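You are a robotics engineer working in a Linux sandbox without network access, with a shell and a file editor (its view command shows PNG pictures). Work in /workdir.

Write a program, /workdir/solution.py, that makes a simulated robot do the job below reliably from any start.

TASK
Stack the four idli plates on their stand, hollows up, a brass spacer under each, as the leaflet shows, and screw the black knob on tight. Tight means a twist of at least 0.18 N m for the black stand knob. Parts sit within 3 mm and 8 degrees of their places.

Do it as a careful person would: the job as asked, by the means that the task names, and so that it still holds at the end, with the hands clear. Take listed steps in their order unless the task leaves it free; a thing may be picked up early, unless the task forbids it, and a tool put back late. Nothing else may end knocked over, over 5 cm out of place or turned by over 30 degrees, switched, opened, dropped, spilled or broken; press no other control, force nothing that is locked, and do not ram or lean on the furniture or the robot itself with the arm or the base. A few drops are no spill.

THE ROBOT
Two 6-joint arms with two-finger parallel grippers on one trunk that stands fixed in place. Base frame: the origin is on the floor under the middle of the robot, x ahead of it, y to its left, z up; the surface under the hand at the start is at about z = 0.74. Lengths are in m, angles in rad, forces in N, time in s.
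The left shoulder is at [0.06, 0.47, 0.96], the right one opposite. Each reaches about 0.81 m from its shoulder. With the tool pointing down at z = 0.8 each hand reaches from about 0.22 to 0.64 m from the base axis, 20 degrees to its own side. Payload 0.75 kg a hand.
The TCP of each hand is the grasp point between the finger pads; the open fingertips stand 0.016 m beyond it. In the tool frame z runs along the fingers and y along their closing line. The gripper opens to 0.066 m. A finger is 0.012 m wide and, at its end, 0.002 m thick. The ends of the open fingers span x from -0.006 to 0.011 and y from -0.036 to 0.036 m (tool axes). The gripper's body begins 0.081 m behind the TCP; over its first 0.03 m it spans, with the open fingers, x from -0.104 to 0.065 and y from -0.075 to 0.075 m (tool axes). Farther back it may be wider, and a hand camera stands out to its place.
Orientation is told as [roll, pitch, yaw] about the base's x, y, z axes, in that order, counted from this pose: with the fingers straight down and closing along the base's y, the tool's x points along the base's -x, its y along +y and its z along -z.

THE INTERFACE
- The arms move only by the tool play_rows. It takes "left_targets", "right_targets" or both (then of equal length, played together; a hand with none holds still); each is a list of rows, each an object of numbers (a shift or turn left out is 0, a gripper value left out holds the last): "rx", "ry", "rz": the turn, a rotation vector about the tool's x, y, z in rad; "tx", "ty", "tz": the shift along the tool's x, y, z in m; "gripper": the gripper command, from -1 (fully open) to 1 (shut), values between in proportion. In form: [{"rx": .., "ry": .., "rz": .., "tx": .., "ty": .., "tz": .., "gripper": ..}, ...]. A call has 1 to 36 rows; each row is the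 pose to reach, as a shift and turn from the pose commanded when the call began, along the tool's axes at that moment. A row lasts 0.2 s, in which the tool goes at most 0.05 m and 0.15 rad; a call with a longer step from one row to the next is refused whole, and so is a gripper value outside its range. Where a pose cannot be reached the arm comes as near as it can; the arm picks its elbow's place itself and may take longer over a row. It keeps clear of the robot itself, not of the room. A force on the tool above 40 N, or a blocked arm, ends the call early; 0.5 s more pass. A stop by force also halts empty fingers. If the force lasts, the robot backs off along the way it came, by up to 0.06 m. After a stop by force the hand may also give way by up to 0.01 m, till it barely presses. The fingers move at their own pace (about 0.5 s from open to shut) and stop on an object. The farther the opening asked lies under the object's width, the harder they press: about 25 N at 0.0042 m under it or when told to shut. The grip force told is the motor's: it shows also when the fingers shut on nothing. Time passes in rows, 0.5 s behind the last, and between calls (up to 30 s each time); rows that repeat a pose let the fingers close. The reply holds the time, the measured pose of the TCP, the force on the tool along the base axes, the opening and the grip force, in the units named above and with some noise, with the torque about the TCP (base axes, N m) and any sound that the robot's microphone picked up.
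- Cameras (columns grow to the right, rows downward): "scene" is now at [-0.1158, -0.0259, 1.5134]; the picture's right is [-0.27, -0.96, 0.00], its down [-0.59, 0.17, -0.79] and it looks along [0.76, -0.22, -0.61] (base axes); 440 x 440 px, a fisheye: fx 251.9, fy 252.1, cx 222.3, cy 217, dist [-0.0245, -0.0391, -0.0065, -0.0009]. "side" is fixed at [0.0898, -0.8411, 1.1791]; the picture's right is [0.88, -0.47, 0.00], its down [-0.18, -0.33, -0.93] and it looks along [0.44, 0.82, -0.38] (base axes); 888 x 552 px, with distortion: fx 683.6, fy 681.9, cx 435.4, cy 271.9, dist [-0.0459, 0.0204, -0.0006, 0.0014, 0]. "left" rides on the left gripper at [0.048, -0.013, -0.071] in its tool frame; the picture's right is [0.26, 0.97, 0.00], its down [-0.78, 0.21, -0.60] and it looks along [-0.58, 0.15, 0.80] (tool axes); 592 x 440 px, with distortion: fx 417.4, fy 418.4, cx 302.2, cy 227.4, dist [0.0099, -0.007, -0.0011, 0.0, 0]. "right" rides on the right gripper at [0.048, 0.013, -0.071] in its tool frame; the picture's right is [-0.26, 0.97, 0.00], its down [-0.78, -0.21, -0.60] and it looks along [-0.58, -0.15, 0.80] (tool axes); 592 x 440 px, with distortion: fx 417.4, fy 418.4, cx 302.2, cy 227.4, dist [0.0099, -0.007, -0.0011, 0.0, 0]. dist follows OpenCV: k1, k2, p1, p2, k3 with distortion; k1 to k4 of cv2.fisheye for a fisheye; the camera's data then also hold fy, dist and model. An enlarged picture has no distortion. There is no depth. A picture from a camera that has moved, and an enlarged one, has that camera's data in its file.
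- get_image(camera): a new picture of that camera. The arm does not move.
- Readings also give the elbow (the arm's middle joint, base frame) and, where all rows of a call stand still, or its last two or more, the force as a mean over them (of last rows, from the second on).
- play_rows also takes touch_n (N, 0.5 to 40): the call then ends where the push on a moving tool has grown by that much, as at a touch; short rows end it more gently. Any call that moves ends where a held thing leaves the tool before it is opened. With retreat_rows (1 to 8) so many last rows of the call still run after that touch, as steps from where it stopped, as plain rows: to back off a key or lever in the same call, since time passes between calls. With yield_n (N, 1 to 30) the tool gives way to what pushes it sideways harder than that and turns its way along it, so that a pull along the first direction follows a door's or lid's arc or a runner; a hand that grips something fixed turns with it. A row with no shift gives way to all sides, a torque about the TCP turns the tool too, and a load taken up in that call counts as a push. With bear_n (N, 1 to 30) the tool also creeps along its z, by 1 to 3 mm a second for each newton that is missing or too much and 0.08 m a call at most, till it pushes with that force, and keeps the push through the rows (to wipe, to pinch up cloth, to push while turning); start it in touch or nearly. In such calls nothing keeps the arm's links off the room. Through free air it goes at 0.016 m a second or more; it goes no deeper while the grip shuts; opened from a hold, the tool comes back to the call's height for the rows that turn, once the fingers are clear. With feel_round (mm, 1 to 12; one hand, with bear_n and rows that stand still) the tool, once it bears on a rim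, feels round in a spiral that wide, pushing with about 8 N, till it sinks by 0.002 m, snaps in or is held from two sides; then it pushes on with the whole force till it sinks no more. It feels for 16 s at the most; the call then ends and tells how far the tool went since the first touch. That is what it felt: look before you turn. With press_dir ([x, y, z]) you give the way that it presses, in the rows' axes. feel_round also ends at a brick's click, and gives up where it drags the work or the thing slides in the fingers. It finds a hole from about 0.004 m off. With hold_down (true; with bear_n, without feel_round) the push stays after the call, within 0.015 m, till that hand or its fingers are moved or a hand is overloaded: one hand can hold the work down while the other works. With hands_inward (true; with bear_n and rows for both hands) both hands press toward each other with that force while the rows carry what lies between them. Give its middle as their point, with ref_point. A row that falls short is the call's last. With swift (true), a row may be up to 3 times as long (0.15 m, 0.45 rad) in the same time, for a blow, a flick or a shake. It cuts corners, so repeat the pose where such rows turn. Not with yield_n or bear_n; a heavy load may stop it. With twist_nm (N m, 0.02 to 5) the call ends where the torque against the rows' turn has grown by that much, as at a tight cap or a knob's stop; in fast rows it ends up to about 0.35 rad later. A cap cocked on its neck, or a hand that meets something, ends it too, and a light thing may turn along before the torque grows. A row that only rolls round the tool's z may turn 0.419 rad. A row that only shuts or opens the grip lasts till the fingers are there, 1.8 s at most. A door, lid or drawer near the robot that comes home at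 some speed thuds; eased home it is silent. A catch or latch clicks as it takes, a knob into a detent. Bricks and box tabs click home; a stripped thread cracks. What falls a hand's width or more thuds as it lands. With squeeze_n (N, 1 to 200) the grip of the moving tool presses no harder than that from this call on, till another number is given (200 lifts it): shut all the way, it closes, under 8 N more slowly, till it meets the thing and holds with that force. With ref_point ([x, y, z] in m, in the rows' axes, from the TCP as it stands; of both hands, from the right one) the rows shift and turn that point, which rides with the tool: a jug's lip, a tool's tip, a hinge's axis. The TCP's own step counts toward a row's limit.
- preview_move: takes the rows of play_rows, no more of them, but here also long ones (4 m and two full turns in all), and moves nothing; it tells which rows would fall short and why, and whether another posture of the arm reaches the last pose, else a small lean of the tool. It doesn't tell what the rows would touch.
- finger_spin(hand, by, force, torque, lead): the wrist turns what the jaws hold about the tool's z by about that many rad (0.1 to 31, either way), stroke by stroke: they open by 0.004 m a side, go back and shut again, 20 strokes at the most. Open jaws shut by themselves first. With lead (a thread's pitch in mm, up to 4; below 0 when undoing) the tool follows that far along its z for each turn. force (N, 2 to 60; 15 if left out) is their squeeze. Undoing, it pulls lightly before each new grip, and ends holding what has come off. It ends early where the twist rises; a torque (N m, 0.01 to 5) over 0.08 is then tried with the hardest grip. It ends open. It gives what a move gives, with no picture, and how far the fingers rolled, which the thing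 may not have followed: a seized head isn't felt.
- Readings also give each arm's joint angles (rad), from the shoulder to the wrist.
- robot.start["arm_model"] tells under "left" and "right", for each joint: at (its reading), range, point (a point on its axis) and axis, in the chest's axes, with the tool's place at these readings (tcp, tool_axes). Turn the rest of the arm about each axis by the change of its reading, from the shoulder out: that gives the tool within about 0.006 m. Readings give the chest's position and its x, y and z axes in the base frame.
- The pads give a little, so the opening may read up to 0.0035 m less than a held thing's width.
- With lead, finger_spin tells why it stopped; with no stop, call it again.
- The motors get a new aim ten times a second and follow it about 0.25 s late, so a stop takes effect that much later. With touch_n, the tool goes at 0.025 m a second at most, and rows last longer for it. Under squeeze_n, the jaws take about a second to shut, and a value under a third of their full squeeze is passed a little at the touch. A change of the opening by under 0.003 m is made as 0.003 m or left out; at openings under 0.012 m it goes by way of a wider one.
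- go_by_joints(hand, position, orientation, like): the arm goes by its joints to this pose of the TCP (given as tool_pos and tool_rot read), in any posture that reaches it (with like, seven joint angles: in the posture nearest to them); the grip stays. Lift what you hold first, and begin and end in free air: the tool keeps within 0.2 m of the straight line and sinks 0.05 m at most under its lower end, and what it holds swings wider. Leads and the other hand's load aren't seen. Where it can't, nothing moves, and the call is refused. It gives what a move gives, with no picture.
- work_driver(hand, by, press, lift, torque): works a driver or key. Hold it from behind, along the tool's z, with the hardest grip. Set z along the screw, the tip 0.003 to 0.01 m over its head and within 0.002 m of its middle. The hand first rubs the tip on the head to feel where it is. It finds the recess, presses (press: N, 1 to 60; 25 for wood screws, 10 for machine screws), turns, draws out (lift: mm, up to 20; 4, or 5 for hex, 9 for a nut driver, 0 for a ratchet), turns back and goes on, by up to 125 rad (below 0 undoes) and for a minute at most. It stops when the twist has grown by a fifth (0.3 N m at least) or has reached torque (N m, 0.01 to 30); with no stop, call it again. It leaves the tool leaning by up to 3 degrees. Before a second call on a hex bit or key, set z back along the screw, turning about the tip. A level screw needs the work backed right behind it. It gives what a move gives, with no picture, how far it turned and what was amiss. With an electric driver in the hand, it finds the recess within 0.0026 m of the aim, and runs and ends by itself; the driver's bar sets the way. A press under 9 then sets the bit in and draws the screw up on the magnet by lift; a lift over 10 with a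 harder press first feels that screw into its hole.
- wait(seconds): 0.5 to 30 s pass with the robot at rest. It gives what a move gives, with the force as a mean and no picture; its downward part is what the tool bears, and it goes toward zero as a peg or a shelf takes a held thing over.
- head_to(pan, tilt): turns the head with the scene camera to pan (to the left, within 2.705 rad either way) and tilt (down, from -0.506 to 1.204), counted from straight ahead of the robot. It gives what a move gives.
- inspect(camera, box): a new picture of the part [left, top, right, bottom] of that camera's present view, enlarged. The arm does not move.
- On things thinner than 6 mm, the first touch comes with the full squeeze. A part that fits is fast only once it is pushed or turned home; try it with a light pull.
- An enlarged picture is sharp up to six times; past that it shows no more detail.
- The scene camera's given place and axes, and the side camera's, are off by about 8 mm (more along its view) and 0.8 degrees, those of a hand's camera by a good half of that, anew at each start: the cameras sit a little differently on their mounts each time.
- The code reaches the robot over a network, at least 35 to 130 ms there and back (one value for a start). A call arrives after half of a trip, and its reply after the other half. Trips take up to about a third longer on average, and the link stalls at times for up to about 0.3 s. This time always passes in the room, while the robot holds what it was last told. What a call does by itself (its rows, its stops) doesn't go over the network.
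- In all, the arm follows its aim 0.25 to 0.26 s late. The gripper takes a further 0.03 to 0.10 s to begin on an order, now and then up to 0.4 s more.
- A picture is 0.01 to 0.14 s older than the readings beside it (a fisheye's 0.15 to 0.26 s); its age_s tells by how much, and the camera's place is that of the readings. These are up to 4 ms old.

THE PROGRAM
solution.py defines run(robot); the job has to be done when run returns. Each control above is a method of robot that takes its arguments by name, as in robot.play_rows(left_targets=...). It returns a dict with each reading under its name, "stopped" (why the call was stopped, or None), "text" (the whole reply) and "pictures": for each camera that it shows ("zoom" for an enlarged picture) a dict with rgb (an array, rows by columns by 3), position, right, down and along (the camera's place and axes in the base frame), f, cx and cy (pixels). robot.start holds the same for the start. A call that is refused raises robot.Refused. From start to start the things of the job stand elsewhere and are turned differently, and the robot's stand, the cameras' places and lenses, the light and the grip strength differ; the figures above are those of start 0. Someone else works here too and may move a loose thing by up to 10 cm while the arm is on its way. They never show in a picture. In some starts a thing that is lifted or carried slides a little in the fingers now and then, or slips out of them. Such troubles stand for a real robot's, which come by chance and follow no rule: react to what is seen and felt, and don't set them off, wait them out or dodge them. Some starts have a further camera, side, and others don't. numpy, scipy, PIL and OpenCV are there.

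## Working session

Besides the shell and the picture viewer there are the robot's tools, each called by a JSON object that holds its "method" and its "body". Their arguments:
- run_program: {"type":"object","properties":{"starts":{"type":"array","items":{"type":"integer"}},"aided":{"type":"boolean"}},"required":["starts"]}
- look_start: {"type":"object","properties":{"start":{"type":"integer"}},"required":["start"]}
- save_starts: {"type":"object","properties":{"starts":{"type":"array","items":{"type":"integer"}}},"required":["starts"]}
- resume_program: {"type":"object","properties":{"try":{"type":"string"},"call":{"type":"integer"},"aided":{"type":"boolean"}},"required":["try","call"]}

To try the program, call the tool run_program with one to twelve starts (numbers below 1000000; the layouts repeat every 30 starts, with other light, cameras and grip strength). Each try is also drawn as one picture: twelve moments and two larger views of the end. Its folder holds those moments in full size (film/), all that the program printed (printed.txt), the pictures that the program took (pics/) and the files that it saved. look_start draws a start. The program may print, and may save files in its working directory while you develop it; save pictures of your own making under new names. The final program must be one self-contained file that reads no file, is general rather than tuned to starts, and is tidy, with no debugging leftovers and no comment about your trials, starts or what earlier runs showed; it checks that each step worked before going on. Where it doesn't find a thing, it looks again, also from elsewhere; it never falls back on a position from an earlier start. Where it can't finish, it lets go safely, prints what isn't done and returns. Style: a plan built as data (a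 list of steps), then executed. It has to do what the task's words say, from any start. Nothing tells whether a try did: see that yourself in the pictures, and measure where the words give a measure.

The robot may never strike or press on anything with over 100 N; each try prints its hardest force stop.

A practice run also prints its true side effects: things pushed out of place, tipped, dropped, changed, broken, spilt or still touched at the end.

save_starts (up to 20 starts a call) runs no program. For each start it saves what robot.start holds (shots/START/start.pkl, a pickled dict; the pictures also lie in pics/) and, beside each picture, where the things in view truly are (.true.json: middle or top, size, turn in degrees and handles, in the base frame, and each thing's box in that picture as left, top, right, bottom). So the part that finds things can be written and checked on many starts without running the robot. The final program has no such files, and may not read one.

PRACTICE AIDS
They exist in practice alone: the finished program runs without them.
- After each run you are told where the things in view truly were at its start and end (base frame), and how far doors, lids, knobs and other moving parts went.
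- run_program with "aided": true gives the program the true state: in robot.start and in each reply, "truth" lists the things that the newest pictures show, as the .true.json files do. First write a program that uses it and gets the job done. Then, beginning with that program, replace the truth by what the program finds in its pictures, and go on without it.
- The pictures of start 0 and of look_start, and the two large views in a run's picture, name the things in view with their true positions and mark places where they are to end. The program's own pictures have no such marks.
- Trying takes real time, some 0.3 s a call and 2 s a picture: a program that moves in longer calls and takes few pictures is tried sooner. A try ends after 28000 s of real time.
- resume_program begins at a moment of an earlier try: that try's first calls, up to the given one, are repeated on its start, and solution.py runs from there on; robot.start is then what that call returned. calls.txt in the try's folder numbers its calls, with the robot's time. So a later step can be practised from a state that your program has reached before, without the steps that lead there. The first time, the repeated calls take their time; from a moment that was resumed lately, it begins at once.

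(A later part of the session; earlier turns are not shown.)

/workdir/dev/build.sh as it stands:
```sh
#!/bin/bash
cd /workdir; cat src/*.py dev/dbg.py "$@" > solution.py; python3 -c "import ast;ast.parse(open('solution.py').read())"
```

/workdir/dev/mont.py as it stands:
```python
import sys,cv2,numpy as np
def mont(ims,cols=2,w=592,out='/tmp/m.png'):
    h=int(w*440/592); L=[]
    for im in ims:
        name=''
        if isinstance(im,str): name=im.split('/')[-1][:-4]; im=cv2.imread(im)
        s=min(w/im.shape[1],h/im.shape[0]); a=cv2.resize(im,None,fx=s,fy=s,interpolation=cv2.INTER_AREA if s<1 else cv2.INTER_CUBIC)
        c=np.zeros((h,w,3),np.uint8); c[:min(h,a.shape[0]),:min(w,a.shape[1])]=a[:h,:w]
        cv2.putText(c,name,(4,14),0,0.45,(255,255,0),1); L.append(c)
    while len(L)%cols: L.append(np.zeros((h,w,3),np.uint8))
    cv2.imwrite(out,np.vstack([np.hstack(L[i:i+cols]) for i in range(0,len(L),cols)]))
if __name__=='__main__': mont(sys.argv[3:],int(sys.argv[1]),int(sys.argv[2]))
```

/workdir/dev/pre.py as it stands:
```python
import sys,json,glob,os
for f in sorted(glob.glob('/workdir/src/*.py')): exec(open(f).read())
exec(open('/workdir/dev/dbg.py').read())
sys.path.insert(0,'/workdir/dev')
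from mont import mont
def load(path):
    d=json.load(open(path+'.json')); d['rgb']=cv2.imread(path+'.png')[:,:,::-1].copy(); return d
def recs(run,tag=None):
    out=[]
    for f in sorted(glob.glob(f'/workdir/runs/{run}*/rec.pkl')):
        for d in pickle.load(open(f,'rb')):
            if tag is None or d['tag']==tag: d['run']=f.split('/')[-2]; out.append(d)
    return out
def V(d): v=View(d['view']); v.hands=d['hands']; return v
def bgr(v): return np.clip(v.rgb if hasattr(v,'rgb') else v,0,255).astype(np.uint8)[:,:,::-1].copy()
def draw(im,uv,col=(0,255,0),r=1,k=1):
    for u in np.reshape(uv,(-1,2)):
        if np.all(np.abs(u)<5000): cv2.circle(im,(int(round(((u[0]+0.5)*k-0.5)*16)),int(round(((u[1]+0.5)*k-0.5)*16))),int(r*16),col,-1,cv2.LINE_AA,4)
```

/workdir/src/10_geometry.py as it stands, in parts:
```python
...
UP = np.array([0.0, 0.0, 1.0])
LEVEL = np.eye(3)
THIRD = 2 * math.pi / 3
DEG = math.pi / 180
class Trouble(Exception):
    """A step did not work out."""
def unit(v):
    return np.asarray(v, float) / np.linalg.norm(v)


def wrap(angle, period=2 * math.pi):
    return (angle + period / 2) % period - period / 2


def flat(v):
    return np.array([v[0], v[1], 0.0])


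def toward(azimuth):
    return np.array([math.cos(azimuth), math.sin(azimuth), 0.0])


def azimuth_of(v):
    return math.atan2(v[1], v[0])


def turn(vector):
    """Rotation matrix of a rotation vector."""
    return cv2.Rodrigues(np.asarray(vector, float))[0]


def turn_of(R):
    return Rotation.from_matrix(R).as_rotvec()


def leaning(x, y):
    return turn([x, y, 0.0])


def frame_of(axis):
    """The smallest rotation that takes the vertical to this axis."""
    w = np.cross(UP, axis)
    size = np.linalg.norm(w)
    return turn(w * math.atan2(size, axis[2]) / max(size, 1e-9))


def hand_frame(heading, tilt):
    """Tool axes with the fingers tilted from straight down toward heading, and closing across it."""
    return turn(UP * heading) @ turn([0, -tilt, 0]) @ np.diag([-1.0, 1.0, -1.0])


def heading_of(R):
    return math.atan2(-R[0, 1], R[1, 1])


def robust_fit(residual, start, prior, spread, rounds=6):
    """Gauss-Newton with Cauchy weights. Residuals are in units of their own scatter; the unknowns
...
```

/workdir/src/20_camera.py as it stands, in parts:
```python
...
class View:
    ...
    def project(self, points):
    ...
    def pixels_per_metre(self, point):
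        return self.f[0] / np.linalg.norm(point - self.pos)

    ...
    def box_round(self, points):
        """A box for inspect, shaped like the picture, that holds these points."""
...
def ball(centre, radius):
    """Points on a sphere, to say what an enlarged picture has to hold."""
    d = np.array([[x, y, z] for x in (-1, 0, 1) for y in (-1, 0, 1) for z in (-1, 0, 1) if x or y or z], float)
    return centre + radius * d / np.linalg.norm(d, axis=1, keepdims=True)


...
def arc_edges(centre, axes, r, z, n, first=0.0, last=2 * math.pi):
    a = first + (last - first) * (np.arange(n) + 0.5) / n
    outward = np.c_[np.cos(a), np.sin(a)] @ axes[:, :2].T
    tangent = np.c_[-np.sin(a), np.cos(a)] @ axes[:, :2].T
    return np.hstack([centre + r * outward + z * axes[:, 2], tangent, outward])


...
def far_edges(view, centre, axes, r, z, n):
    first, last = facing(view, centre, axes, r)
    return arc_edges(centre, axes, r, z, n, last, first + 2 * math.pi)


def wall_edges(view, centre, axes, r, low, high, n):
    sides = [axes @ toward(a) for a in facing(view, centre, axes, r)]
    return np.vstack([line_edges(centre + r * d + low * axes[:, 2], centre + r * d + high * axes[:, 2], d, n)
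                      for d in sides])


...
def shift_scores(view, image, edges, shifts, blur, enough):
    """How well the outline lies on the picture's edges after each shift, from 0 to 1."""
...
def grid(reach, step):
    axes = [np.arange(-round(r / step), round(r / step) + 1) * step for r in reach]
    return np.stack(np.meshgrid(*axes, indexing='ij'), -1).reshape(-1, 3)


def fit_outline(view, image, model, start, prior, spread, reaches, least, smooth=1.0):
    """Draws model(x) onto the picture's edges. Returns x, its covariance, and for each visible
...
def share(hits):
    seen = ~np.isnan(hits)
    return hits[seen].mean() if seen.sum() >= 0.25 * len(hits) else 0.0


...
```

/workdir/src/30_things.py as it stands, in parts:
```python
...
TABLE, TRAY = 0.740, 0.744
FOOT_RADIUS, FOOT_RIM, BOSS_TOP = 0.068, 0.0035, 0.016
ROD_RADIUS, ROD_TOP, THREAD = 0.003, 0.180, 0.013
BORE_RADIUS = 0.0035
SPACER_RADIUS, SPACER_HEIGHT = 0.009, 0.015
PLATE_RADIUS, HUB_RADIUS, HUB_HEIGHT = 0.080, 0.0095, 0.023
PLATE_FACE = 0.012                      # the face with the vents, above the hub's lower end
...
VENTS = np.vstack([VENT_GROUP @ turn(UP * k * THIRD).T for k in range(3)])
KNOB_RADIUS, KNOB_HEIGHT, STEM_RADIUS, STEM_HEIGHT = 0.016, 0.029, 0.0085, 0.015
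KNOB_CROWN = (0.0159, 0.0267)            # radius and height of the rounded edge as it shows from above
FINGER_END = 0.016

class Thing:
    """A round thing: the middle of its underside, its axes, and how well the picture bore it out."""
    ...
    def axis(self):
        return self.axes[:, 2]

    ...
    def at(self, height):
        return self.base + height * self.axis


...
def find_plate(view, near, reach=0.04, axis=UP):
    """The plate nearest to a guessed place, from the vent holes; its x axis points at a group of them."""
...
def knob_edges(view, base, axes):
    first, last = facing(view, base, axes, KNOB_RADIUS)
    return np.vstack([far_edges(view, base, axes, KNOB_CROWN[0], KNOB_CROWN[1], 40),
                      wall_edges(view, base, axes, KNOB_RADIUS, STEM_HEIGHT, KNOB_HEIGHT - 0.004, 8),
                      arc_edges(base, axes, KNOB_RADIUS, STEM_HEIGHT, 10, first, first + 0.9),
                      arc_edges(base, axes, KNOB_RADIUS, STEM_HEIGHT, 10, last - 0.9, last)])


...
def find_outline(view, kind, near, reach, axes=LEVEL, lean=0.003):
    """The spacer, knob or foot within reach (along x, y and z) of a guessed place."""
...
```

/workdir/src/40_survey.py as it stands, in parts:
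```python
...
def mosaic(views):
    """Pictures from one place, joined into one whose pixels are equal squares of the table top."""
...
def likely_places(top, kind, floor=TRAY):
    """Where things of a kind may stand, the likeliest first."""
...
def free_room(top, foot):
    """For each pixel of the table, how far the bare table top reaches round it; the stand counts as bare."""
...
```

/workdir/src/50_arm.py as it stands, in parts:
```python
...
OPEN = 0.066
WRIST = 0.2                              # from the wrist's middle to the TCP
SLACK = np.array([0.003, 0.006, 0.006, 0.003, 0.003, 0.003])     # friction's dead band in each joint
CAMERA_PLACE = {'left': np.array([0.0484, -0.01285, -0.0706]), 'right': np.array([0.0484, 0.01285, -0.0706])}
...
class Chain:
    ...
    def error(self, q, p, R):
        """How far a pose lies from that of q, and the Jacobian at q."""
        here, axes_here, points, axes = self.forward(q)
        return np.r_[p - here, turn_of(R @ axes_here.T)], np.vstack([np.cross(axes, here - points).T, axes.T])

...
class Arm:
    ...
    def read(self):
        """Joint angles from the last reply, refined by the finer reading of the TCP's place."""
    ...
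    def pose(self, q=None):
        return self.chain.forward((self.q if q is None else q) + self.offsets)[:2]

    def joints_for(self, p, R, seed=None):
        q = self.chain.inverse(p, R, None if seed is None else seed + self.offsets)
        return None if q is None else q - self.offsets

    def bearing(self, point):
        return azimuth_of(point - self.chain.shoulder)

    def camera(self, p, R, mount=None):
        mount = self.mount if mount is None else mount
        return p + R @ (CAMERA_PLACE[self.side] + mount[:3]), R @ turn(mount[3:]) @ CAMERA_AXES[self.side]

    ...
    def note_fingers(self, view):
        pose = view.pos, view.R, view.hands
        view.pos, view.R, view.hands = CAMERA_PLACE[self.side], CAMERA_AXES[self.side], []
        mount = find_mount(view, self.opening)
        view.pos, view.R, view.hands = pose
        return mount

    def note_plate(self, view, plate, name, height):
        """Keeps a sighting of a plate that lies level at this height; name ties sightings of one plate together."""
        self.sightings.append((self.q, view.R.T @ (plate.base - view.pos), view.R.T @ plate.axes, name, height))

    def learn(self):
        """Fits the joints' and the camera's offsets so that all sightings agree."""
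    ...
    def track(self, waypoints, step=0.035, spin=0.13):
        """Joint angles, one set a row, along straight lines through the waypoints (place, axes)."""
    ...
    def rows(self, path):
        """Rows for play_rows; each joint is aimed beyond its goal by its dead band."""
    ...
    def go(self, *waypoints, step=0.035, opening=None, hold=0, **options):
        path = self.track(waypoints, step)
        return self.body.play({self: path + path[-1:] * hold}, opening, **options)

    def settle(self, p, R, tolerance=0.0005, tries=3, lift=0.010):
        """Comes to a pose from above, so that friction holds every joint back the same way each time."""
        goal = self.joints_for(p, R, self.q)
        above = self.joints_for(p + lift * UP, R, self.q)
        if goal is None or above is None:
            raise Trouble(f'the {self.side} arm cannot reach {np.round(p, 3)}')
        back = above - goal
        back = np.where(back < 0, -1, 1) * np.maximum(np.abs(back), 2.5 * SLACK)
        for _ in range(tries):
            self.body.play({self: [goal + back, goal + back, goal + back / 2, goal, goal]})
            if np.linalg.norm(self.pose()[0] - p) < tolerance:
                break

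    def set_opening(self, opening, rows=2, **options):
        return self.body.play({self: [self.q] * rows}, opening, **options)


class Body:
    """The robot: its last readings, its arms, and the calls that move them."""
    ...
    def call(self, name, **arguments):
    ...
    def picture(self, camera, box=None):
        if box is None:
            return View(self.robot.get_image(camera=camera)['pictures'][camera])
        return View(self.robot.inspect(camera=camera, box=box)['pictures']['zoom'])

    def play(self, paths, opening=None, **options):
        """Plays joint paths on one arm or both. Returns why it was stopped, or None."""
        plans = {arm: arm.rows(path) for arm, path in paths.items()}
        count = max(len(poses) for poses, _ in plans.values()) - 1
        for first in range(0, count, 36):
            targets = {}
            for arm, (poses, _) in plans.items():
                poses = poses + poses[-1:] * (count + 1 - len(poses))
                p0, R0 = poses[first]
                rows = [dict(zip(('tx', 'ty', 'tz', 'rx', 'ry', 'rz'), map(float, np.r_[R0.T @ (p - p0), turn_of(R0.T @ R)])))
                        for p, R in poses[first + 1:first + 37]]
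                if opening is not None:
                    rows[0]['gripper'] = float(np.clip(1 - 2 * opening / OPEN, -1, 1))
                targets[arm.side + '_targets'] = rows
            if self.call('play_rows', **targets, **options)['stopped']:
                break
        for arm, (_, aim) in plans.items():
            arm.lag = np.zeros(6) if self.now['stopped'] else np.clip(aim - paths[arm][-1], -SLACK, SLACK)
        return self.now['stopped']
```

View /tmp/m.png

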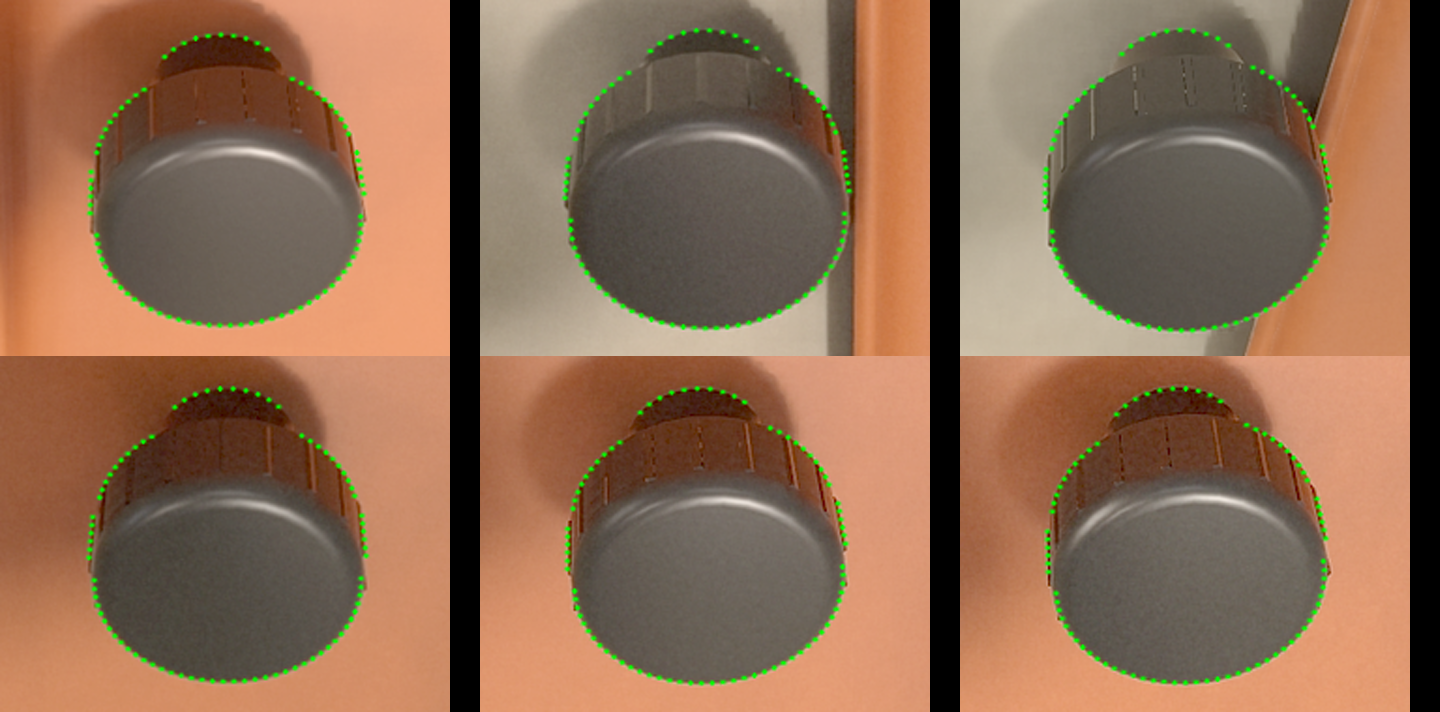

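```bash
cd /workdir; df -h . | tail -1; python3 - <<'E'
s=open('src/30_things.py').read()
s=s.replace("KNOB_RADIUS, KNOB_HEIGHT, STEM_RADIUS, STEM_HEIGHT = 0.016, 0.029, 0.0085, 0.015","KNOB_RADIUS, KNOB_HEIGHT, STEM_RADIUS, STEM_HEIGHT = 0.0159, 0.029, 0.009, 0.0157")
s=s.replace("KNOB_CROWN = (0.0159, 0.0267)","KNOB_CROWN = (0.0155, 0.0272)")
s=s.replace('''    return np.vstack([far_edges(view, base, axes, KNOB_CROWN[0], KNOB_CROWN[1], 40),
                      wall_edges(view, base, axes, KNOB_RADIUS, STEM_HEIGHT, KNOB_HEIGHT - 0.004, 8),
                      arc_edges(base, axes, KNOB_RADIUS, STEM_HEIGHT, 10, first, first + 0.9),
                      arc_edges(base, axes, KNOB_RADIUS, STEM_HEIGHT, 10, last - 0.9, last)])''',
'''    return np.vstack([far_edges(view, base, axes, *KNOB_CROWN, 40),
                      arc_edges(base, axes, KNOB_RADIUS, STEM_HEIGHT, 12, first + 0.1, first + 0.9),
                      arc_edges(base, axes, KNOB_RADIUS, STEM_HEIGHT, 12, last - 0.9, last - 0.1)])''')
s+='''def find_rod(view, tip, bare, reach):
    """The rod's tip within reach of a guessed place, where a length of it is bare. The place is
    sharp across the line of sight; along it, it keeps the guessed height."""
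    def edges(tip, axes=LEVEL):
        return np.vstack([wall_edges(view, tip, axes, ROD_RADIUS, -bare, -0.001, 40),
                          far_edges(view, tip, axes, ROD_CHAMFER[0], ROD_CHAMFER[1], 12)])

    scale = view.pixels_per_metre(tip)
    step = max(0.0002, reach / 40)
    blur = max(1.0, 0.7 * step * scale)
    shifts = grid([reach, reach, 0], step)
    start = tip + shifts[shift_scores(view, view.tones, edges(tip), shifts, blur, 0.1).argmax()]
    x, _, hits = fit_outline(view, view.tones, lambda x: edges(np.r_[x[:2], tip[2]], leaning(*x[2:])), np.r_[start[:2], 0, 0],
                             np.r_[tip[:2], 0, 0], [reach, reach, 0.002, 0.002], (2 * blur + 2, 4, 3), 0.03, 1.5)
    rod = Thing('rod', np.r_[x[:2], tip[2]], leaning(*x[2:]), share(hits))
    rod.hits = hits
    return rod


'''
s=s.replace("BORE_RADIUS = 0.0035\n","ROD_CHAMFER = (0.0026, -0.0004)\nBORE_RADIUS = 0.0035\n")
open('src/30_things.py','w').write(s)

s=open('src/50_arm.py').read()
s=s.replace("SLACK = np.array([0.003, 0.006, 0.006, 0.003, 0.003, 0.003]) ","SLACK = np.array([0.003, 0.010, 0.0045, 0.0035, 0.0035, 0.003]) ")
a=s.index("    def settle(self"); b=s.index("    def set_opening")
s=s[:a]+'''    def within_reach(self, p, R):
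        """This place, drawn in toward the shoulder as far as the reach needs."""
        inward = unit(flat(self.chain.shoulder - p))
        return next((p + d * inward for d in np.arange(0, 0.2, 0.005)
                     if np.linalg.norm(p + d * inward - WRIST * R[:, 2] - self.chain.shoulder) < self.chain.reach - 0.015), p)

    def over(self, p, R, height):
        """Waypoints up to a height, across at it, and down to a pose."""
        ends = [(self.within_reach(np.r_[q[:2], height], S), S) for q, S in (self.pose(), (p, R)) if q[2] < height]
        return ends + [(p, R)]

    def nudge(self, point, shift, R):
        """Shifts a point of the tool a little, with the joints that answer best, and turns the tool toward R."""
        p, now = self.pose()
        J = self.chain.error(self.q + self.offsets, p, now)[1]
        J[:3] += np.cross(J[3:].T, now @ point).T
        weight = 1 / np.array([3e-4, 3e-4, 6e-4, 0.015, 0.015, 0.015])
        A, e = weight[:, None] * J, weight * np.r_[shift, turn_of(R @ now.T)]
        step = np.linalg.solve(A.T @ A + np.diag((0.3 * SLACK / SLACK.min() ** 2) ** 2 * 0.1), A.T @ e)
        return self.body.play({self: [self.q + step]})

    def point(self, point):
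        p, R = self.pose()
        return p + R @ point

    def settle(self, point, target, R, across, upright, tries=12):
        """Nudges until a point of the tool lies at target, within so much across and upright."""
        for _ in range(tries):
            miss = target - self.point(point)
            if math.hypot(*miss[:2]) < across and abs(miss[2]) < upright:
                break
            self.nudge(point, 0.8 * miss * [1, 1, abs(miss[2]) > 0.5 * upright], R)
        return target - self.point(point)

'''+s[b:]
s=s.replace('''        plans = {arm: arm.rows(path) for arm, path in paths.items()}
''','''        plans = {arm: arm.rows(path) for arm, path in paths.items()}
        short = {arm: np.abs(np.array(path) - arm.q).max() < 0.03 for arm, path in paths.items()}
''')
s=s.replace("np.clip(aim - paths[arm][-1], -SLACK, SLACK)","np.clip(aim - (arm.q if short[arm] else paths[arm][-1]), -SLACK, SLACK)")
open('src/50_arm.py','w').write(s)
E
cat > src/55_head.py <<'E'
# ---------------------------------------------------------------- the head

class Head:
    """The scene camera, with the offset of its mount as learned from what the hands saw."""

    def __init__(self, body):
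        self.body, self.mount, self.lens = body, np.zeros(6), None

    def aim(self, pan=0.0, tilt=0.9):
        self.body.call('head_to', pan=pan, tilt=tilt)
        self.lens = self.look()

    def look(self, points=None):
        view = self.body.picture('scene', None if points is None else self.lens.box_round(points))
        view.told = view.pos, view.R
        self.correct(view, self.mount)
        view.hands = [(*arm.pose(), arm.opening) for arm in self.body.arms.values()]
        return view

    @staticmethod
    def correct(view, mount):
        p, R = view.told
        view.pos, view.R = p + R @ mount[:3], R @ turn(mount[3:])

    def find(self, kind, near, reach):
        """A thing that stands near a guessed place, or None."""
        radius = {'plate': PLATE_RADIUS, 'foot': FOOT_RADIUS}.get(kind, KNOB_RADIUS)
        view = self.look(ball(near, radius + reach + 0.01))
        if kind == 'plate':
            thing = find_plate(view, near, reach)
        else:
            thing = find_outline(view, kind, near, [reach, reach, 0])
            thing = thing if thing.quality > 0.7 else None
        if thing is not None:
            middle = thing.at(MIDDLE[kind]) - view.pos
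            thing.base = view.pos + middle * (near[2] + MIDDLE[kind] - view.pos[2]) / middle[2] - MIDDLE[kind] * UP
            thing.ray = view.R.T @ unit(middle)
        return thing

    def table(self):
        boxes = [np.array([[x, y + side, TABLE] for x in (NEAR + 0.06, FAR - 0.08) for side in (-0.23, 0.23)])
                 for y in (-0.4, 0, 0.4)]
        return mosaic([self.look()] + [self.look(box) for box in boxes])

    def gather(self, top, kind, count):
        """Up to count things of a kind, each borne out by an enlarged picture."""
        things = []
        for place in likely_places(top, kind, TABLE if kind == 'foot' else TRAY):
            thing = self.find(kind, place, 0.012) if len(things) < count else None
            if thing is not None and all(np.linalg.norm(thing.base - other.base) > 0.015 for other in things):
                things.append(thing)
        return things

    def agree(self, pairs):
        """Sets the mount's offset and the arms' turn about their bases so that all see the things in
        the same places. Each pair is an arm, a thing as that arm saw it, and as the head saw it."""
        arms = list(self.body.arms.values())

        def residual(x):
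            self.correct(self.lens, x[:6])
            out = []
            for arm, by_arm, by_head in pairs:
                pivot = arm.chain.points[0]
                point = pivot + turn(arm.chain.axes[0] * x[6 + arms.index(arm)]) @ (by_arm.at(MIDDLE[by_arm.kind]) - pivot)
                out.append((self.lens.R.T @ unit(point - self.lens.pos) - by_head.ray) / 0.001)
            return np.concatenate(out)

        x, _, r = robust_fit(residual, np.zeros(8), np.zeros(8), [0.008] * 3 + [0.014] * 3 + [0.02] * 2, 8)
        self.mount = x[:6]
        self.correct(self.lens, self.mount)
        for arm, change in zip(arms, x[6:]):
            arm.offsets[0] += change
        return np.abs(r).max()


E
sed -i "s/^FINGER_END = 0.016/MIDDLE = {'plate': PLATE_FACE, 'spacer': SPACER_HEIGHT, 'knob': 0.022, 'foot': 0.002}     # the height of what is seen\nFINGER_END = 0.016/" src/30_things.py
cat > src/60_job.py <<'E'
# ---------------------------------------------------------------- the job

TIP = TABLE + ROD_TOP
CRUISE = TIP + 0.07                      # the TCP's height for passing over the rod
HEIGHT = {'spacer': SPACER_HEIGHT, 'plate': HUB_HEIGHT, 'knob': KNOB_HEIGHT}
WIDTH = {'spacer': 2 * SPACER_RADIUS, 'plate': 2 * HUB_RADIUS, 'knob': 2 * KNOB_RADIUS}
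GRIP_HEIGHT = {'spacer': 0.0095, 'plate': HUB_HEIGHT - 0.0025, 'knob': 0.0225}
GRIP_POINT = {'spacer': np.array([0.0033, 0, 0.011]), 'plate': np.array([0.0033, 0, 0.011]),
              'knob': np.array([0.0005, 0, 0.008])}
ROD_ROOM = 0.118                         # how much rod may stand above the grip of a tilted hand
HAND = np.array([[x, y, z] for y in (-0.075, 0, 0.075) for x, z in ((-0.035, -0.081), (0.035, -0.081))]
                + [[-0.104, y, -0.096] for y in (-0.021, 0.021)] + [[0.07, y, -0.07] for y in (-0.03, 0.03)])


class Job:
    def __init__(self, robot):
        self.body = Body(robot)
        self.arms = list(self.body.arms.values())
        self.head = Head(self.body)
        self.stack = []                  # the things on the rod, from below
        self.loose = []                  # the things still to be put on, as last seen
        self.stand = None                # the middle of the foot's underside
        self.study = None                # the arm that last studied the stand, and the rod's tip as it saw it

    # Getting about

    def park(self, *arms):
        arms = arms or self.arms
        self.body.play({arm: arm.track(arm.over(arm.chain.shoulder + [0.26, 0, 0.07], hand_frame(0, 0), CRUISE))
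                        for arm in arms})

    def travel(self, arm, p, R, **options):
        here = arm.pose()[0]
        line = here + np.linspace(0, 1, 10)[:, None] * (p - here)
        near_rod = np.linalg.norm((line - self.stand)[:, :2], axis=1).min() < 0.2
        return arm.go(*arm.over(p, R, CRUISE if near_rod else TRAY + 0.09), **options)

    def viewpoint(self, arm, target, aside, elevation, distance):
        """A pose to look at a target from, flatter than asked where the reach needs it."""
        for flatter in np.arange(0, 35, 4) * DEG:
            p, R = arm.viewpoint(target, arm.bearing(target) + aside, elevation - flatter, distance)
            q = arm.joints_for(p, R)
            if q is not None and q[2] > 0.6:
                return p, R
        raise Trouble(f'the {arm.side} arm cannot get a view of {np.round(target, 2)}')

    def nearest_arm(self, place):
        return min(self.arms, key=lambda arm: np.linalg.norm(arm.chain.shoulder - place))

    @property
    def seat(self):
        """The height at which the next thing will rest."""
        return TABLE + BOSS_TOP + sum(HEIGHT[thing.kind] for thing in self.stack)

    @property
    def top_plate(self):
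        return next((thing for thing in self.stack[::-1] if thing.kind == 'plate'), None)

    # Looking

    def survey(self):
        self.park()
        self.head.aim()
        self.top = self.head.table()
        self.loose = [thing for kind, count in (('plate', 4), ('spacer', 4), ('knob', 1))
                      for thing in self.head.gather(self.top, kind, count)]
        self.foot = self.head.gather(self.top, 'foot', 1)[0]
        self.stand = self.foot.base

    def calibrate(self):
        plates = {arm: sorted([t for t in self.loose if t.kind == 'plate' and self.nearest_arm(t.base) is arm],
                              key=lambda t: np.linalg.norm(t.base - arm.chain.shoulder)) for arm in self.arms}
        mounts = {arm: [] for arm in self.arms}
        for k, aside, elevation, distance in ((0, 0, 56, 0.26), (0, 0.7, 48, 0.22), (0, -0.7, 48, 0.22),
                                              (1, 0, 32, 0.24), (1, 0, 55, 0.22)):
            self.body.play({arm: arm.track([self.viewpoint(arm, plates[arm][k].at(PLATE_FACE), aside * arm.chain.sign,
                                                           elevation * DEG, distance)]) for arm in self.arms})
            for arm in self.arms:
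                view = arm.look()
                mount, plate = arm.note_fingers(view), find_plate(view, plates[arm][k].base, 0.06)
                if mount is not None:
                    mounts[arm].append(mount)
                if plate is not None:
                    arm.note_plate(view, plate, k, TRAY)
        pairs = []
        for arm in self.arms:
            arm.finger_mount = np.median(mounts[arm], 0)
            arm.mount = arm.finger_mount.copy()
            log('learn', arm.side, arm.learn(), dg(arm.offsets))
            for q, base, axes, k, _ in arm.sightings:
                eye, R = arm.camera(*arm.pose(q))
                pairs.append((arm, Thing('plate', eye + R @ base), plates[arm][k]))
        self.body.play({arm: arm.track(arm.over(*self.viewpoint(arm, self.stand + 0.08 * UP, 0, 35 * DEG, 0.33), 0.9))
                        for arm in self.arms})
        for arm in self.arms:
            pairs.append((arm, find_outline(arm.look(), 'foot', self.stand, [0.06, 0.06, 0]), self.foot))
        log('agree', self.head.agree(pairs), mm(self.head.mount[:3]), dg(self.head.mount[3:]), [dg(a.offsets[0]) for a in self.arms])

    def look_at(self, arm, thing):
        """A loose thing as the hand's camera sees it from a little way off."""
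        self.travel(arm, *self.viewpoint(arm, thing.at(MIDDLE[thing.kind]), 0, 50 * DEG, 0.22), opening=OPEN)
        if thing.kind == 'plate':
            return find_plate(arm.look(), thing.base, 0.03)
        seen = find_outline(arm.look(ball(thing.base, 0.04)), thing.kind, thing.base, [0.012, 0.012, 0.004])
        return seen if seen.quality > 0.65 else None

    def study_stand(self, arm):
        """Looks the stand over, then takes the bearing of the rod's tip from two sides."""
        plate = self.top_plate
        low = TABLE if plate is None else plate.base[2]
        base = np.r_[self.stand[:2], low]
        self.travel(arm, *self.viewpoint(arm, np.r_[base[:2], (low + TIP) / 2], 0, 40 * DEG, 0.22 + 0.55 * (TIP - low)), opening=OPEN)
        if plate is None:
            seen = find_outline(arm.look(ball(base, 0.09)), 'foot', base, [0.025, 0.025, 0])
        else:
            seen = find_plate(arm.look(ball(base, 0.1)), base, 0.03)
            log('top plate', mm(seen.base - base), dg(seen.axis[:2]), dg(wrap(seen.yaw - plate.yaw, THIRD)), seen.quality)
            plate.axes = seen.axes
        if self.stack and self.stack[-1].kind == 'spacer':
            base = np.r_[seen.base[:2], self.seat - SPACER_HEIGHT]
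            spacer = find_outline(arm.look(ball(base, 0.03)), 'spacer', base, [0.002, 0.002, 0.006])
            log('top spacer', mm(spacer.base - base), spacer.quality)
        tip = np.r_[seen.base[:2], TIP]
        eyes, rods = [], []
        for aside in (-0.55, 0.55):
            R = hand_frame(arm.bearing(tip) + aside, 30 * DEG)
            arm.go(*arm.over(tip - R @ [-0.012, 0, 0.05], R, TIP + 0.04))
            view = arm.look(ball(tip - 0.01 * UP, 0.02))
            rod = find_rod(view, tip, min(0.025, TIP - self.seat - 0.002), 0.004)
            eyes.append(view.pos)
            rods.append(rod)
        normals = np.array([unit(np.cross(UP, rod.base - eye))[:2] for eye, rod in zip(eyes, rods)])
        xy = np.linalg.solve(normals, [n @ rod.base[:2] for n, rod in zip(normals, rods)])
        log('rod', mm(xy), mm(xy - tip[:2]), [(mm(rod.base[:2] - xy), round(rod.quality, 2)) for rod in rods])
        self.stand = np.r_[xy, TABLE]
        self.study = arm, np.r_[xy, TIP]

    # The stand

    def bring_stand(self):
        room = free_room(self.top, self.stand)
        spots = self.top.points[room > FOOT_RADIUS + 0.008]
        room = room[room > FOOT_RADIUS + 0.008]
        left, right = (np.linalg.norm((spots - arm.chain.shoulder)[:, :2], axis=1) for arm in self.arms)
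        cost = (10 * np.maximum(right - 0.53, 0) + 5 * np.maximum(left - 0.61, 0)
                + 0.3 * np.linalg.norm(spots - self.stand, axis=1) + 3 * np.maximum(0.1 - room, 0))
        shift = spots[cost.argmin()] - self.stand
        log('stand', mm(self.stand), mm(shift), left[cost.argmin()], right[cost.argmin()])
        if np.linalg.norm(shift) < 0.012:
            return
        arm = self.nearest_arm(self.stand)
        self.travel(arm, *self.viewpoint(arm, self.stand + 0.09 * UP, 0, 35 * DEG, 0.32), opening=OPEN)
        foot = find_outline(arm.look(ball(self.stand, 0.09)), 'foot', self.stand, [0.02, 0.02, 0])
        grip, point = np.r_[foot.base[:2], TIP - 0.03], np.array([0.003, 0, 0.004])
        for tilt in np.arange(30, 65, 5) * DEG:
            R = hand_frame(arm.bearing(grip), tilt)
            q = arm.joints_for(grip + 0.04 * UP - R @ point, R)
            if q is not None and q[2] > 0.6:
                break
        arm.go((grip - R @ point - 0.05 * toward(heading_of(R)), R), opening=0.045)
        arm.go((grip - R @ point, R), step=0.015)
        arm.settle(point, grip, R, 0.001, 0.003)
        arm.set_opening(0, 3)
        log('rod width', arm.opening)
        p, R = arm.pose()
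        arm.go((p + 0.032 * UP, R), step=0.008)
        lifted, S = arm.pose()
        log('lifted', mm(lifted - p), dg(turn_of(S @ R.T)))
        arm.go((np.r_[(p + shift)[:2], lifted[2]], S), step=0.01, hold=2)
        q, S = arm.pose()
        arm.go((q - 0.032 * UP, S), step=0.004, hold=1)
        log('set down', mm(arm.pose()[0] - p - shift))
        arm.set_opening(0.045)
        q, S = arm.pose()
        self.stand = np.r_[(q + S @ point)[:2], TABLE]
        arm.go((q - 0.06 * toward(heading_of(S)) + 0.01 * UP, S), step=0.02)
        self.park(arm)

    # Taking a thing up

    def clearance(self, thing, p, R):
        """How near the open fingers and the hand come to other things."""
        half = WIDTH[thing.kind] / 2 + 0.007
        fingers = np.array([[x, s * (half + 0.003 + 0.43 * back), FINGER_END - back] for s in (1, -1)
                            for back in (0, 0.01, 0.02, 0.04) for x in (-0.002 - 0.3 * back, 0.009 + 0.21 * back)])
        points = p + np.vstack([fingers, HAND]) @ R.T
        others = [(t.base, PLATE_RADIUS if t.kind == 'plate' else WIDTH[t.kind] / 2, t.base[2] + HEIGHT[t.kind])
                  for t in self.loose if np.linalg.norm(t.base - thing.base) > 0.012]
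        others += [(self.stand, PLATE_RADIUS, self.seat), (self.stand, 0.02, 2.0)]
        return min(np.maximum(np.linalg.norm((points - base)[:, :2], axis=1) - radius, points[:, 2] - top).min()
                   for base, radius, top in others)

    def placing_axes(self, arm, held, tip):
        """Tool axes that set a held thing upright over the rod, a plate turned against the one below."""
        R = hand_frame(0, 0) @ held.axes
        R = frame_of(R[:, 2]).T @ hand_frame(0, 0)
        swing = arm.bearing(tip) - heading_of(R)
        if held.kind == 'plate' and self.top_plate is not None:
            yaw = azimuth_of((R @ held.axes)[:, 0]) + swing
            swing += wrap(self.top_plate.yaw + THIRD / 2 - yaw, THIRD)
        return turn(UP * swing) @ R

    def choose_grip(self, arm, thing):
        """The tool's axes for taking a thing such that it can be put on the rod as well."""
        point, options = GRIP_POINT[thing.kind], []
        tip = np.r_[self.stand[:2], TIP]
        for tilt in (0,) if thing.kind == 'knob' else (25, 33, 41):
            for aside in np.arange(-150, 151, 10) * DEG:
                R = hand_frame(arm.bearing(thing.base) + aside, tilt * DEG)
                p = thing.at(GRIP_HEIGHT[thing.kind]) - R @ point
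                held = Thing(thing.kind, R.T @ (thing.base - p), R.T @ thing.axes)
                S = self.placing_axes(arm, held, tip)
                joints = [arm.joints_for(*pose) for pose in ((p, R), (p + 0.04 * UP, R), (tip + 0.015 * UP - S @ held.base, S))]
                if any(q is None or q[2] < 0.45 for q in joints):
                    continue
                options.append((0.05 * tilt + 0.5 * abs(aside) + 2 * wrap(heading_of(S) - arm.bearing(tip)) ** 2
                                + sum(15 * max(0.4 - q[4], 0) + 3 * max(0.9 - q[2], 0) for q in joints)
                                + 400 * max(0.012 - self.clearance(thing, p, R), 0), R, tilt, aside, joints))
        if not options:
            raise Trouble(f'the {thing.kind} is out of reach')
        best = min(options, key=lambda option: option[0])
        log('grip', best[0], best[2], dg(best[3]), best[4][0].round(2), best[4][2].round(2))
        return best[1]

    def see_held(self, arm, held):
        """The held thing's place in tool axes, from the hand's camera."""
        p, R = arm.pose()
        base, axes = p + R @ held.base, R @ held.axes
        if held.kind == 'plate':
            arm.look()
            arm.look(ball(base + HUB_HEIGHT * axes[:, 2], 0.015))
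            return held
        seen = find_outline(arm.look(ball(base + 0.008 * axes[:, 2], 0.02)), held.kind, base, [0.004] * 3, axes, 0.1)
        log('held', mm(seen.base - base), dg(turn_of(seen.axes @ axes.T)), seen.quality)
        return Thing(held.kind, R.T @ (seen.base - p), R.T @ seen.axes)

    def pick(self, arm, thing):
        kind, point = thing.kind, GRIP_POINT[thing.kind]
        seen = self.look_at(arm, thing)
        log('look', kind, mm(seen.base - thing.base), seen.quality)
        thing = seen
        R = self.choose_grip(arm, thing)
        grip = thing.at(GRIP_HEIGHT[kind])
        arm.go(*arm.over(grip + 0.03 * UP - R @ point, R, TRAY + 0.07), opening=WIDTH[kind] + 0.014)
        if kind == 'plate':
            arm.look()
        else:
            seen = find_outline(arm.look(ball(thing.base, 0.03)), kind, thing.base, [0.005, 0.005, 0.002])
            log('close', mm(seen.base - thing.base), seen.quality)
            thing = seen
        grip = thing.at(GRIP_HEIGHT[kind])
        arm.go((grip + 0.012 * UP - R @ point, R), step=0.01)
        arm.settle(point, grip + 0.012 * UP, R, 0.002, 0.004)
        arm.go((grip - R @ point, R), step=0.004)
        log('settle', mm(grip - arm.point(point)), mm(arm.settle(point, grip, R, 0.0009, 0.0009)))
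        arm.set_opening(0, 3)
        p, R = arm.pose()
        held = Thing(kind, R.T @ (thing.base - p), R.T @ thing.axes)
        log('width', arm.opening, mm(held.base), mm(grip - arm.point(point)))
        held.base[1] = 0
        held = self.see_held(arm, held)
        arm.go((p + 0.04 * UP, R), step=0.012)
        return self.see_held(arm, held)

    # Putting a thing on the rod

    def find_bore(self, arm, held, tip, R):
        """Brings the held thing's bore down over the rod's tip. Returns whether it went on."""
        mouth = held.base
        log('hover', mm(arm.settle(mouth, tip + 0.004 * UP, R, 0.0005, 0.0015)))
        for n in range(12):
            miss = tip - arm.point(mouth)
            log('  press', mm(miss), self.body.now[arm.side + '_force'])
            if miss[2] > 0.005:
                return True
            arm.nudge(mouth, np.r_[0.8 * miss[:2], -0.002], R)
        return False

    def put_on(self, arm, held):
        tip = self.study[1]
        R = self.placing_axes(arm, held, tip)
        arm.go(*arm.over(tip + 0.02 * UP - R @ held.base, R, CRUISE), step=0.025)
        held = self.see_held(arm, held)
        R = self.placing_axes(arm, held, tip)
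        arm.go((tip + 0.006 * UP - R @ held.base, R), step=0.005)
        if not self.find_bore(arm, held, tip, R):
            arm.look()
            raise Trouble('no bore')
        lowest = max(self.seat, TIP - ROD_ROOM - GRIP_HEIGHT[held.kind])
        for z in np.linspace(arm.point(held.base)[2], lowest, 5)[1:]:
            arm.go((np.r_[tip[:2], z] - R @ held.base, R), step=0.008)
            log('  lower', mm(np.r_[tip[:2], z] - arm.point(held.base)), self.body.now[arm.side + '_force'])
        arm.look()
        p, S = arm.pose()
        arm.set_opening(0.034)
        self.stack.append(Thing(held.kind, np.r_[tip[:2], self.seat], S @ held.axes))
        arm.go((p - 0.04 * S[:, 2], S), (np.r_[(p - 0.05 * S[:, 2])[:2], TIP + 0.04], S), step=0.02)

    def stack_one(self, kind):
        thing = min((t for t in self.loose if t.kind == kind), key=lambda t: (t.base[1] > 0, t.base[0]))
        arm = self.nearest_arm(thing.base)
        if self.study is None or self.study[0] is not arm:
            self.park()
            self.study_stand(arm)
        held = self.pick(arm, thing)
        self.loose.remove(thing)
        self.put_on(arm, held)
        self.study_stand(arm)


E
cat > dev/dbg.py <<'E'
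import pickle, time, sys, traceback
np.set_printoptions(precision=4, suppress=True, linewidth=200, legacy='1.25')
def truth(d,name): return [t for t in d['truth'] if name in t['name']]
REC=[]; LOG=[]; CALLS=[0]
def rec(tag,view=None,**k):
    d=dict(tag=tag,call=CALLS[0],**k)
    if view is not None:
        d['view']=dict(png=cv2.imencode('.png',view.rgb.astype(np.uint8))[1],position=view.pos,right=view.R[:,0],down=view.R[:,1],along=view.R[:,2],f=view.f[0],fy=view.f[1],cx=view.c[0],cy=view.c[1],dist=view.dist,model='fisheye' if view.fisheye else 'radial'); d['hands']=view.hands
    REC.append(d)
def dump():
    pickle.dump(REC,open('rec.pkl','wb')); open('log.txt','w').write('\n'.join(LOG)+'\n')
def mm(v): return np.round(np.asarray(v)*1e3,1)
def dg(v): return np.round(np.degrees(v),2)
def log(*a): LOG.append(f'{CALLS[0]} '+' '.join(f'{x:.4g}' if isinstance(x,float) else str(x) for x in a))
def _wrap_look(cls):
    old=cls.look
    def look(self,points=None):
        v=old(self,points); f=sys._getframe(1)
        loc={k:(dict(kind=x.kind,base=x.base.copy(),axes=x.axes.copy()) if isinstance(x,Thing) else x) for k,x in f.f_locals.items() if isinstance(x,(Thing,float,str)) or (isinstance(x,np.ndarray) and x.size<10)}
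        rec(f.f_code.co_name,v,side=getattr(self,'side','head'),loc=loc,zoom=points is not None); return v
    cls.look=look
_wrap_look(Arm); _wrap_look(Head)
def _wrap_count(name):
    old=getattr(Body,name)
    def f(self,*a,**k):
        CALLS[0]+=1; r=old(self,*a,**k)
        if name=='call' and r['stopped']: log('STOPPED',r['stopped'])
        return r
    setattr(Body,name,f)
_wrap_count('call'); _wrap_count('picture')
def guarded(f):
    def run(robot):
        try: f(robot)
        except Exception: log(traceback.format_exc()); print(traceback.format_exc()[-300:])
        finally: dump()
    return run
E
sed -i "s/^def V(d): .*/def V(d):\n    p=dict(d['view'])\n    if 'png' in p: p['rgb']=cv2.imdecode(p['png'],1)\n    v=View(p); v.hands=d['hands']; return v/" dev/pre.py
cat > dev/e6.py <<'E'
@guarded
def run(robot):
    j=Job(robot); j.survey(); j.calibrate(); j.survey(); log([(t.kind,mm(t.base)) for t in j.loose]); j.bring_stand()
    for k in ('spacer','plate')*4: j.stack_one(k)
    j.park()
E
dev/build.sh dev/e6.py
```

```text
/dev/vda        252G  2.0G   80G   3% /
```

{"method": "run_program", "body": {"starts": [0], "aided": true}}

```text
start 0: the program ran to its end; ended at 8 s after 22 calls; force stops 0; side effects: none; picture: runs/009_start0/film.png
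truly, at the start (base frame, m): idli stand foot middle [0.461, 0.003, 0.83], turned 43.0 degrees; brass spacer middle [0.402, 0.192, 0.751], turned -91.0 degrees; idli plate middle [0.443, 0.329, 0.755], turned -91.0 degrees; brass spacer middle [0.389, -0.234, 0.751], turned -92.0 degrees; idli plate middle [0.423, -0.373, 0.755], turned -67.0 degrees; brass spacer middle [0.462, 0.192, 0.751], turned -91.0 degrees; idli plate middle [0.636, 0.313, 0.755], turned -178.0 degrees; brass spacer middle [0.436, -0.224, 0.751], turned 87.0 degrees; idli plate middle [0.6, -0.308, 0.755], turned -17.0 degrees; black stand knob middle [0.575, -0.446, 0.758], turned 173.0 degrees; green drying tray middle [0.528, 0.285, 0.746], turned -91.0 degrees; orange drying tray middle [0.51, -0.334, 0.746], turned -92.0 degrees
truly, at the end (base frame, m): idli stand foot middle [0.461, 0.003, 0.83], turned 43.0 degrees; brass spacer middle [0.402, 0.192, 0.751], turned -91.0 degrees; idli plate middle [0.443, 0.329, 0.755], turned -91.0 degrees; brass spacer middle [0.389, -0.234, 0.751], turned -92.0 degrees; idli plate middle [0.423, -0.373, 0.755], turned -67.0 degrees; brass spacer middle [0.462, 0.192, 0.751], turned -91.0 degrees; idli plate middle [0.636, 0.313, 0.755], turned -178.0 degrees; brass spacer middle [0.436, -0.224, 0.751], turned 87.0 degrees; idli plate middle [0.6, -0.308, 0.755], turned -17.0 degrees; black stand knob middle [0.575, -0.446, 0.758], turned 173.0 degrees; orange drying tray middle [0.51, -0.334, 0.746], turned -92.0 degrees; green drying tray middle [0.528, 0.285, 0.746], turned -91.0 degrees
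te(); j.survey(); log([(t.kind,mm(t.base)) for t in j.loose]); j.bring_stand()
                  ~~~~~~~~^^
  File "solution.py", line 966, in survey
    self.foot = self.head.gather(self.top, 'foot', 1)[0]
                ~~~~~~~~~~~~~~~~~~~~~~~~~~~~~~~~~~~~~^^^
IndexError: list index out of range
```

```bash
cd /workdir; cat > /tmp/a.py <<'E'
exec(open('/workdir/dev/pre.py').read())
R=recs('009','find'); ims=[]
for d in R:
    v=V(d); k=d['loc']['kind']; n=d['loc']['near']
    th=find_plate(v,n,0.012) if k=='plate' else find_outline(v,k,n,[0.012,0.012,0])
    print(k,mm(n),None if th is None else (mm(th.base-n),round(th.quality,2)))
    im=bgr(v)
    if k!='plate':
        uv=v.project({'spacer':spacer_edges,'knob':knob_edges,'foot':foot_edges}[k](v,th.base,th.axes)[:,:3]); draw(im,uv[th.hits==1]); draw(im,uv[th.hits!=1],(0,0,255))
    ims.append(im)
mont([ims[i] for i in (0,5,len(ims)-7,len(ims)-6)],4,500)
E
python3 /tmp/a.py
```

```text
plate [445. 300. 744.] (array([ 10.5,   6.7, -12.8]), 12)
plate [ 425. -390.  744.] (array([ 3.3, -4.7, -2.9]), 12)
plate [635. 285. 744.] (array([ 13.5,   3.6, -11.2]), 12)
plate [ 600. -330.  744.] (array([ 5.6, -1.6, -2. ]), 12)
spacer [405.  168.1 744. ] (array([-0.4,  0.4, -0.1]), 0.91)
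spacer [463.5 166.9 744. ] (array([ 0.5,  0.2, -0.1]), 0.96)
spacer [ 392.8 -253.4  744. ] (array([-0.6, -0.4, -0.1]), 0.96)
spacer [ 439.1 -244.9  744. ] (array([-0.7,  0.4, -0.1]), 0.97)
knob [ 574.4 -467.1  744. ] (array([ 4.2, -2.3, -0.1]), 1.0)
foot [465. -20. 740.] (array([ 2.2,  0.7, -1.1]), 0.66)
foot [430. 305. 740.] (array([4.1, 2.8, 0. ]), 0.34)
foot [625. 280. 740.] (array([ 5. ,  0.5, -0. ]), 0.38)
foot [ 595. -315.  740.] (array([ 4.2, -6.8, -0. ]), 0.36)
foot [ 395. -430.  740.] (array([ 0.9, -0.1, -0.1]), 0.3)
foot [ 450. -415.  740.] (array([-4.8,  0.8, -0.1]), 0.49)
```

View /tmp/m.png

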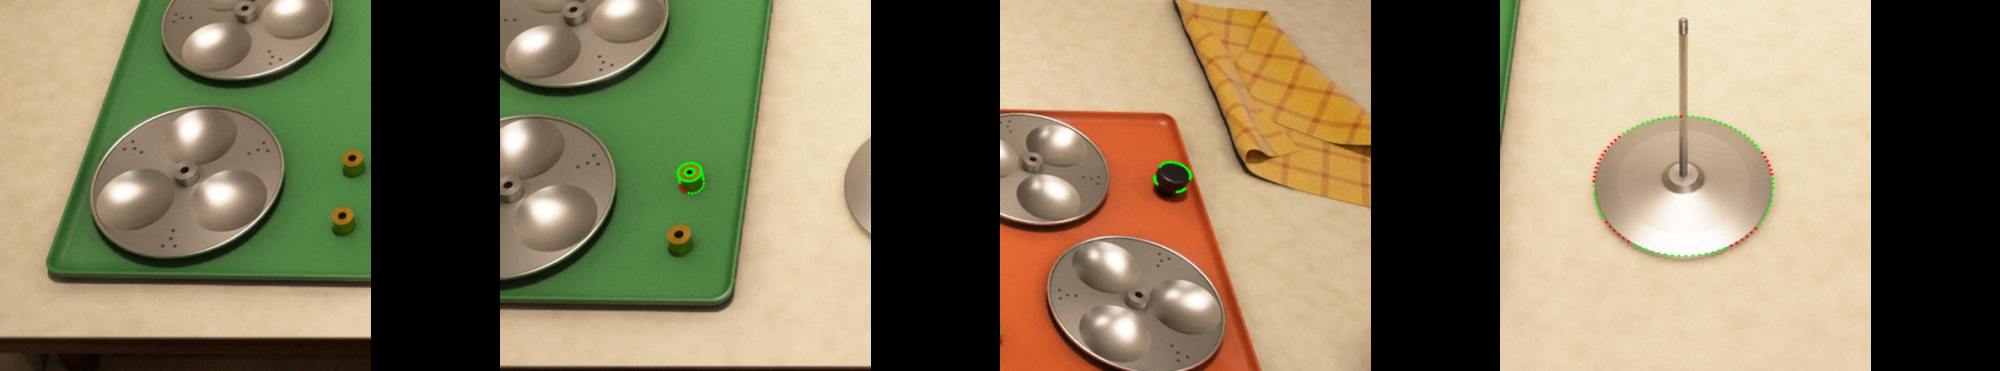

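```bash
cd /workdir; sed -i "s/thing = find_outline(view, kind, near, \[reach, reach, 0\])/thing = find_outline(view, kind, near, [reach, reach, 0.01 if kind == 'foot' else 0], lean=0.01)/" src/55_head.py
sed -i "s/find_outline(arm.look(), 'foot', self.stand, \[0.06, 0.06, 0\])/find_outline(arm.look(), 'foot', self.stand, [0.06, 0.06, 0.001])/" src/60_job.py; dev/build.sh dev/e6.py
```

```text
(no output)
```

{"method": "run_program", "body": {"starts": [0], "aided": true}}

```text
start 0: the program ran to its end; ended at 344 s after 323 calls; force stops 0; side effects: none; picture: runs/010_start0/film.png
truly, at the start (base frame, m): idli stand foot middle [0.461, 0.003, 0.83], turned 43.0 degrees; brass spacer middle [0.402, 0.192, 0.751], turned -91.0 degrees; idli plate middle [0.443, 0.329, 0.755], turned -91.0 degrees; brass spacer middle [0.389, -0.234, 0.751], turned -92.0 degrees; idli plate middle [0.423, -0.373, 0.755], turned -67.0 degrees; brass spacer middle [0.462, 0.192, 0.751], turned -91.0 degrees; idli plate middle [0.636, 0.313, 0.755], turned -178.0 degrees; brass spacer middle [0.436, -0.224, 0.751], turned 87.0 degrees; idli plate middle [0.6, -0.308, 0.755], turned -17.0 degrees; black stand knob middle [0.575, -0.446, 0.758], turned 173.0 degrees; green drying tray middle [0.528, 0.285, 0.746], turned -91.0 degrees; orange drying tray middle [0.51, -0.334, 0.746], turned -92.0 degrees
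truly, at the end (base frame, m): idli stand foot middle [0.449, -0.03, 0.83], turned 41.0 degrees; brass spacer middle [0.496, -0.044, 0.755], turned 59.0 degrees; idli plate middle [0.384, -0.085, 0.806], turned -117.0 degrees; brass spacer middle [0.359, -0.084, 0.748], turned -41.0 degrees; idli plate middle [0.373, -0.098, 0.757], turned 4.0 degrees; brass spacer middle [0.462, 0.192, 0.751], turned -91.0 degrees; idli plate middle [0.636, 0.313, 0.755], turned -178.0 degrees; brass spacer middle [0.372, -0.104, 0.776], turned 127.0 degrees; idli plate middle [0.383, -0.086, 0.782], turned 64.0 degrees; black stand knob middle [0.575, -0.446, 0.758], turned 173.0 degrees; orange drying tray middle [0.51, -0.334, 0.746], turned -92.0 degrees; green drying tray middle [0.528, 0.285, 0.746], turned -91.0 degrees
f.study_stand(arm)
    ~~~~~~~~~~~~~~~~^^^^^
  File "solution.py", line 1016, in study_stand
    log('top plate', mm(seen.base - base), dg(seen.axis[:2]), dg(wrap(seen.yaw - plate.yaw, THIRD)), seen.quality)
                        ^^^^^^^^^
AttributeError: 'NoneType' object has no attribute 'base'
```

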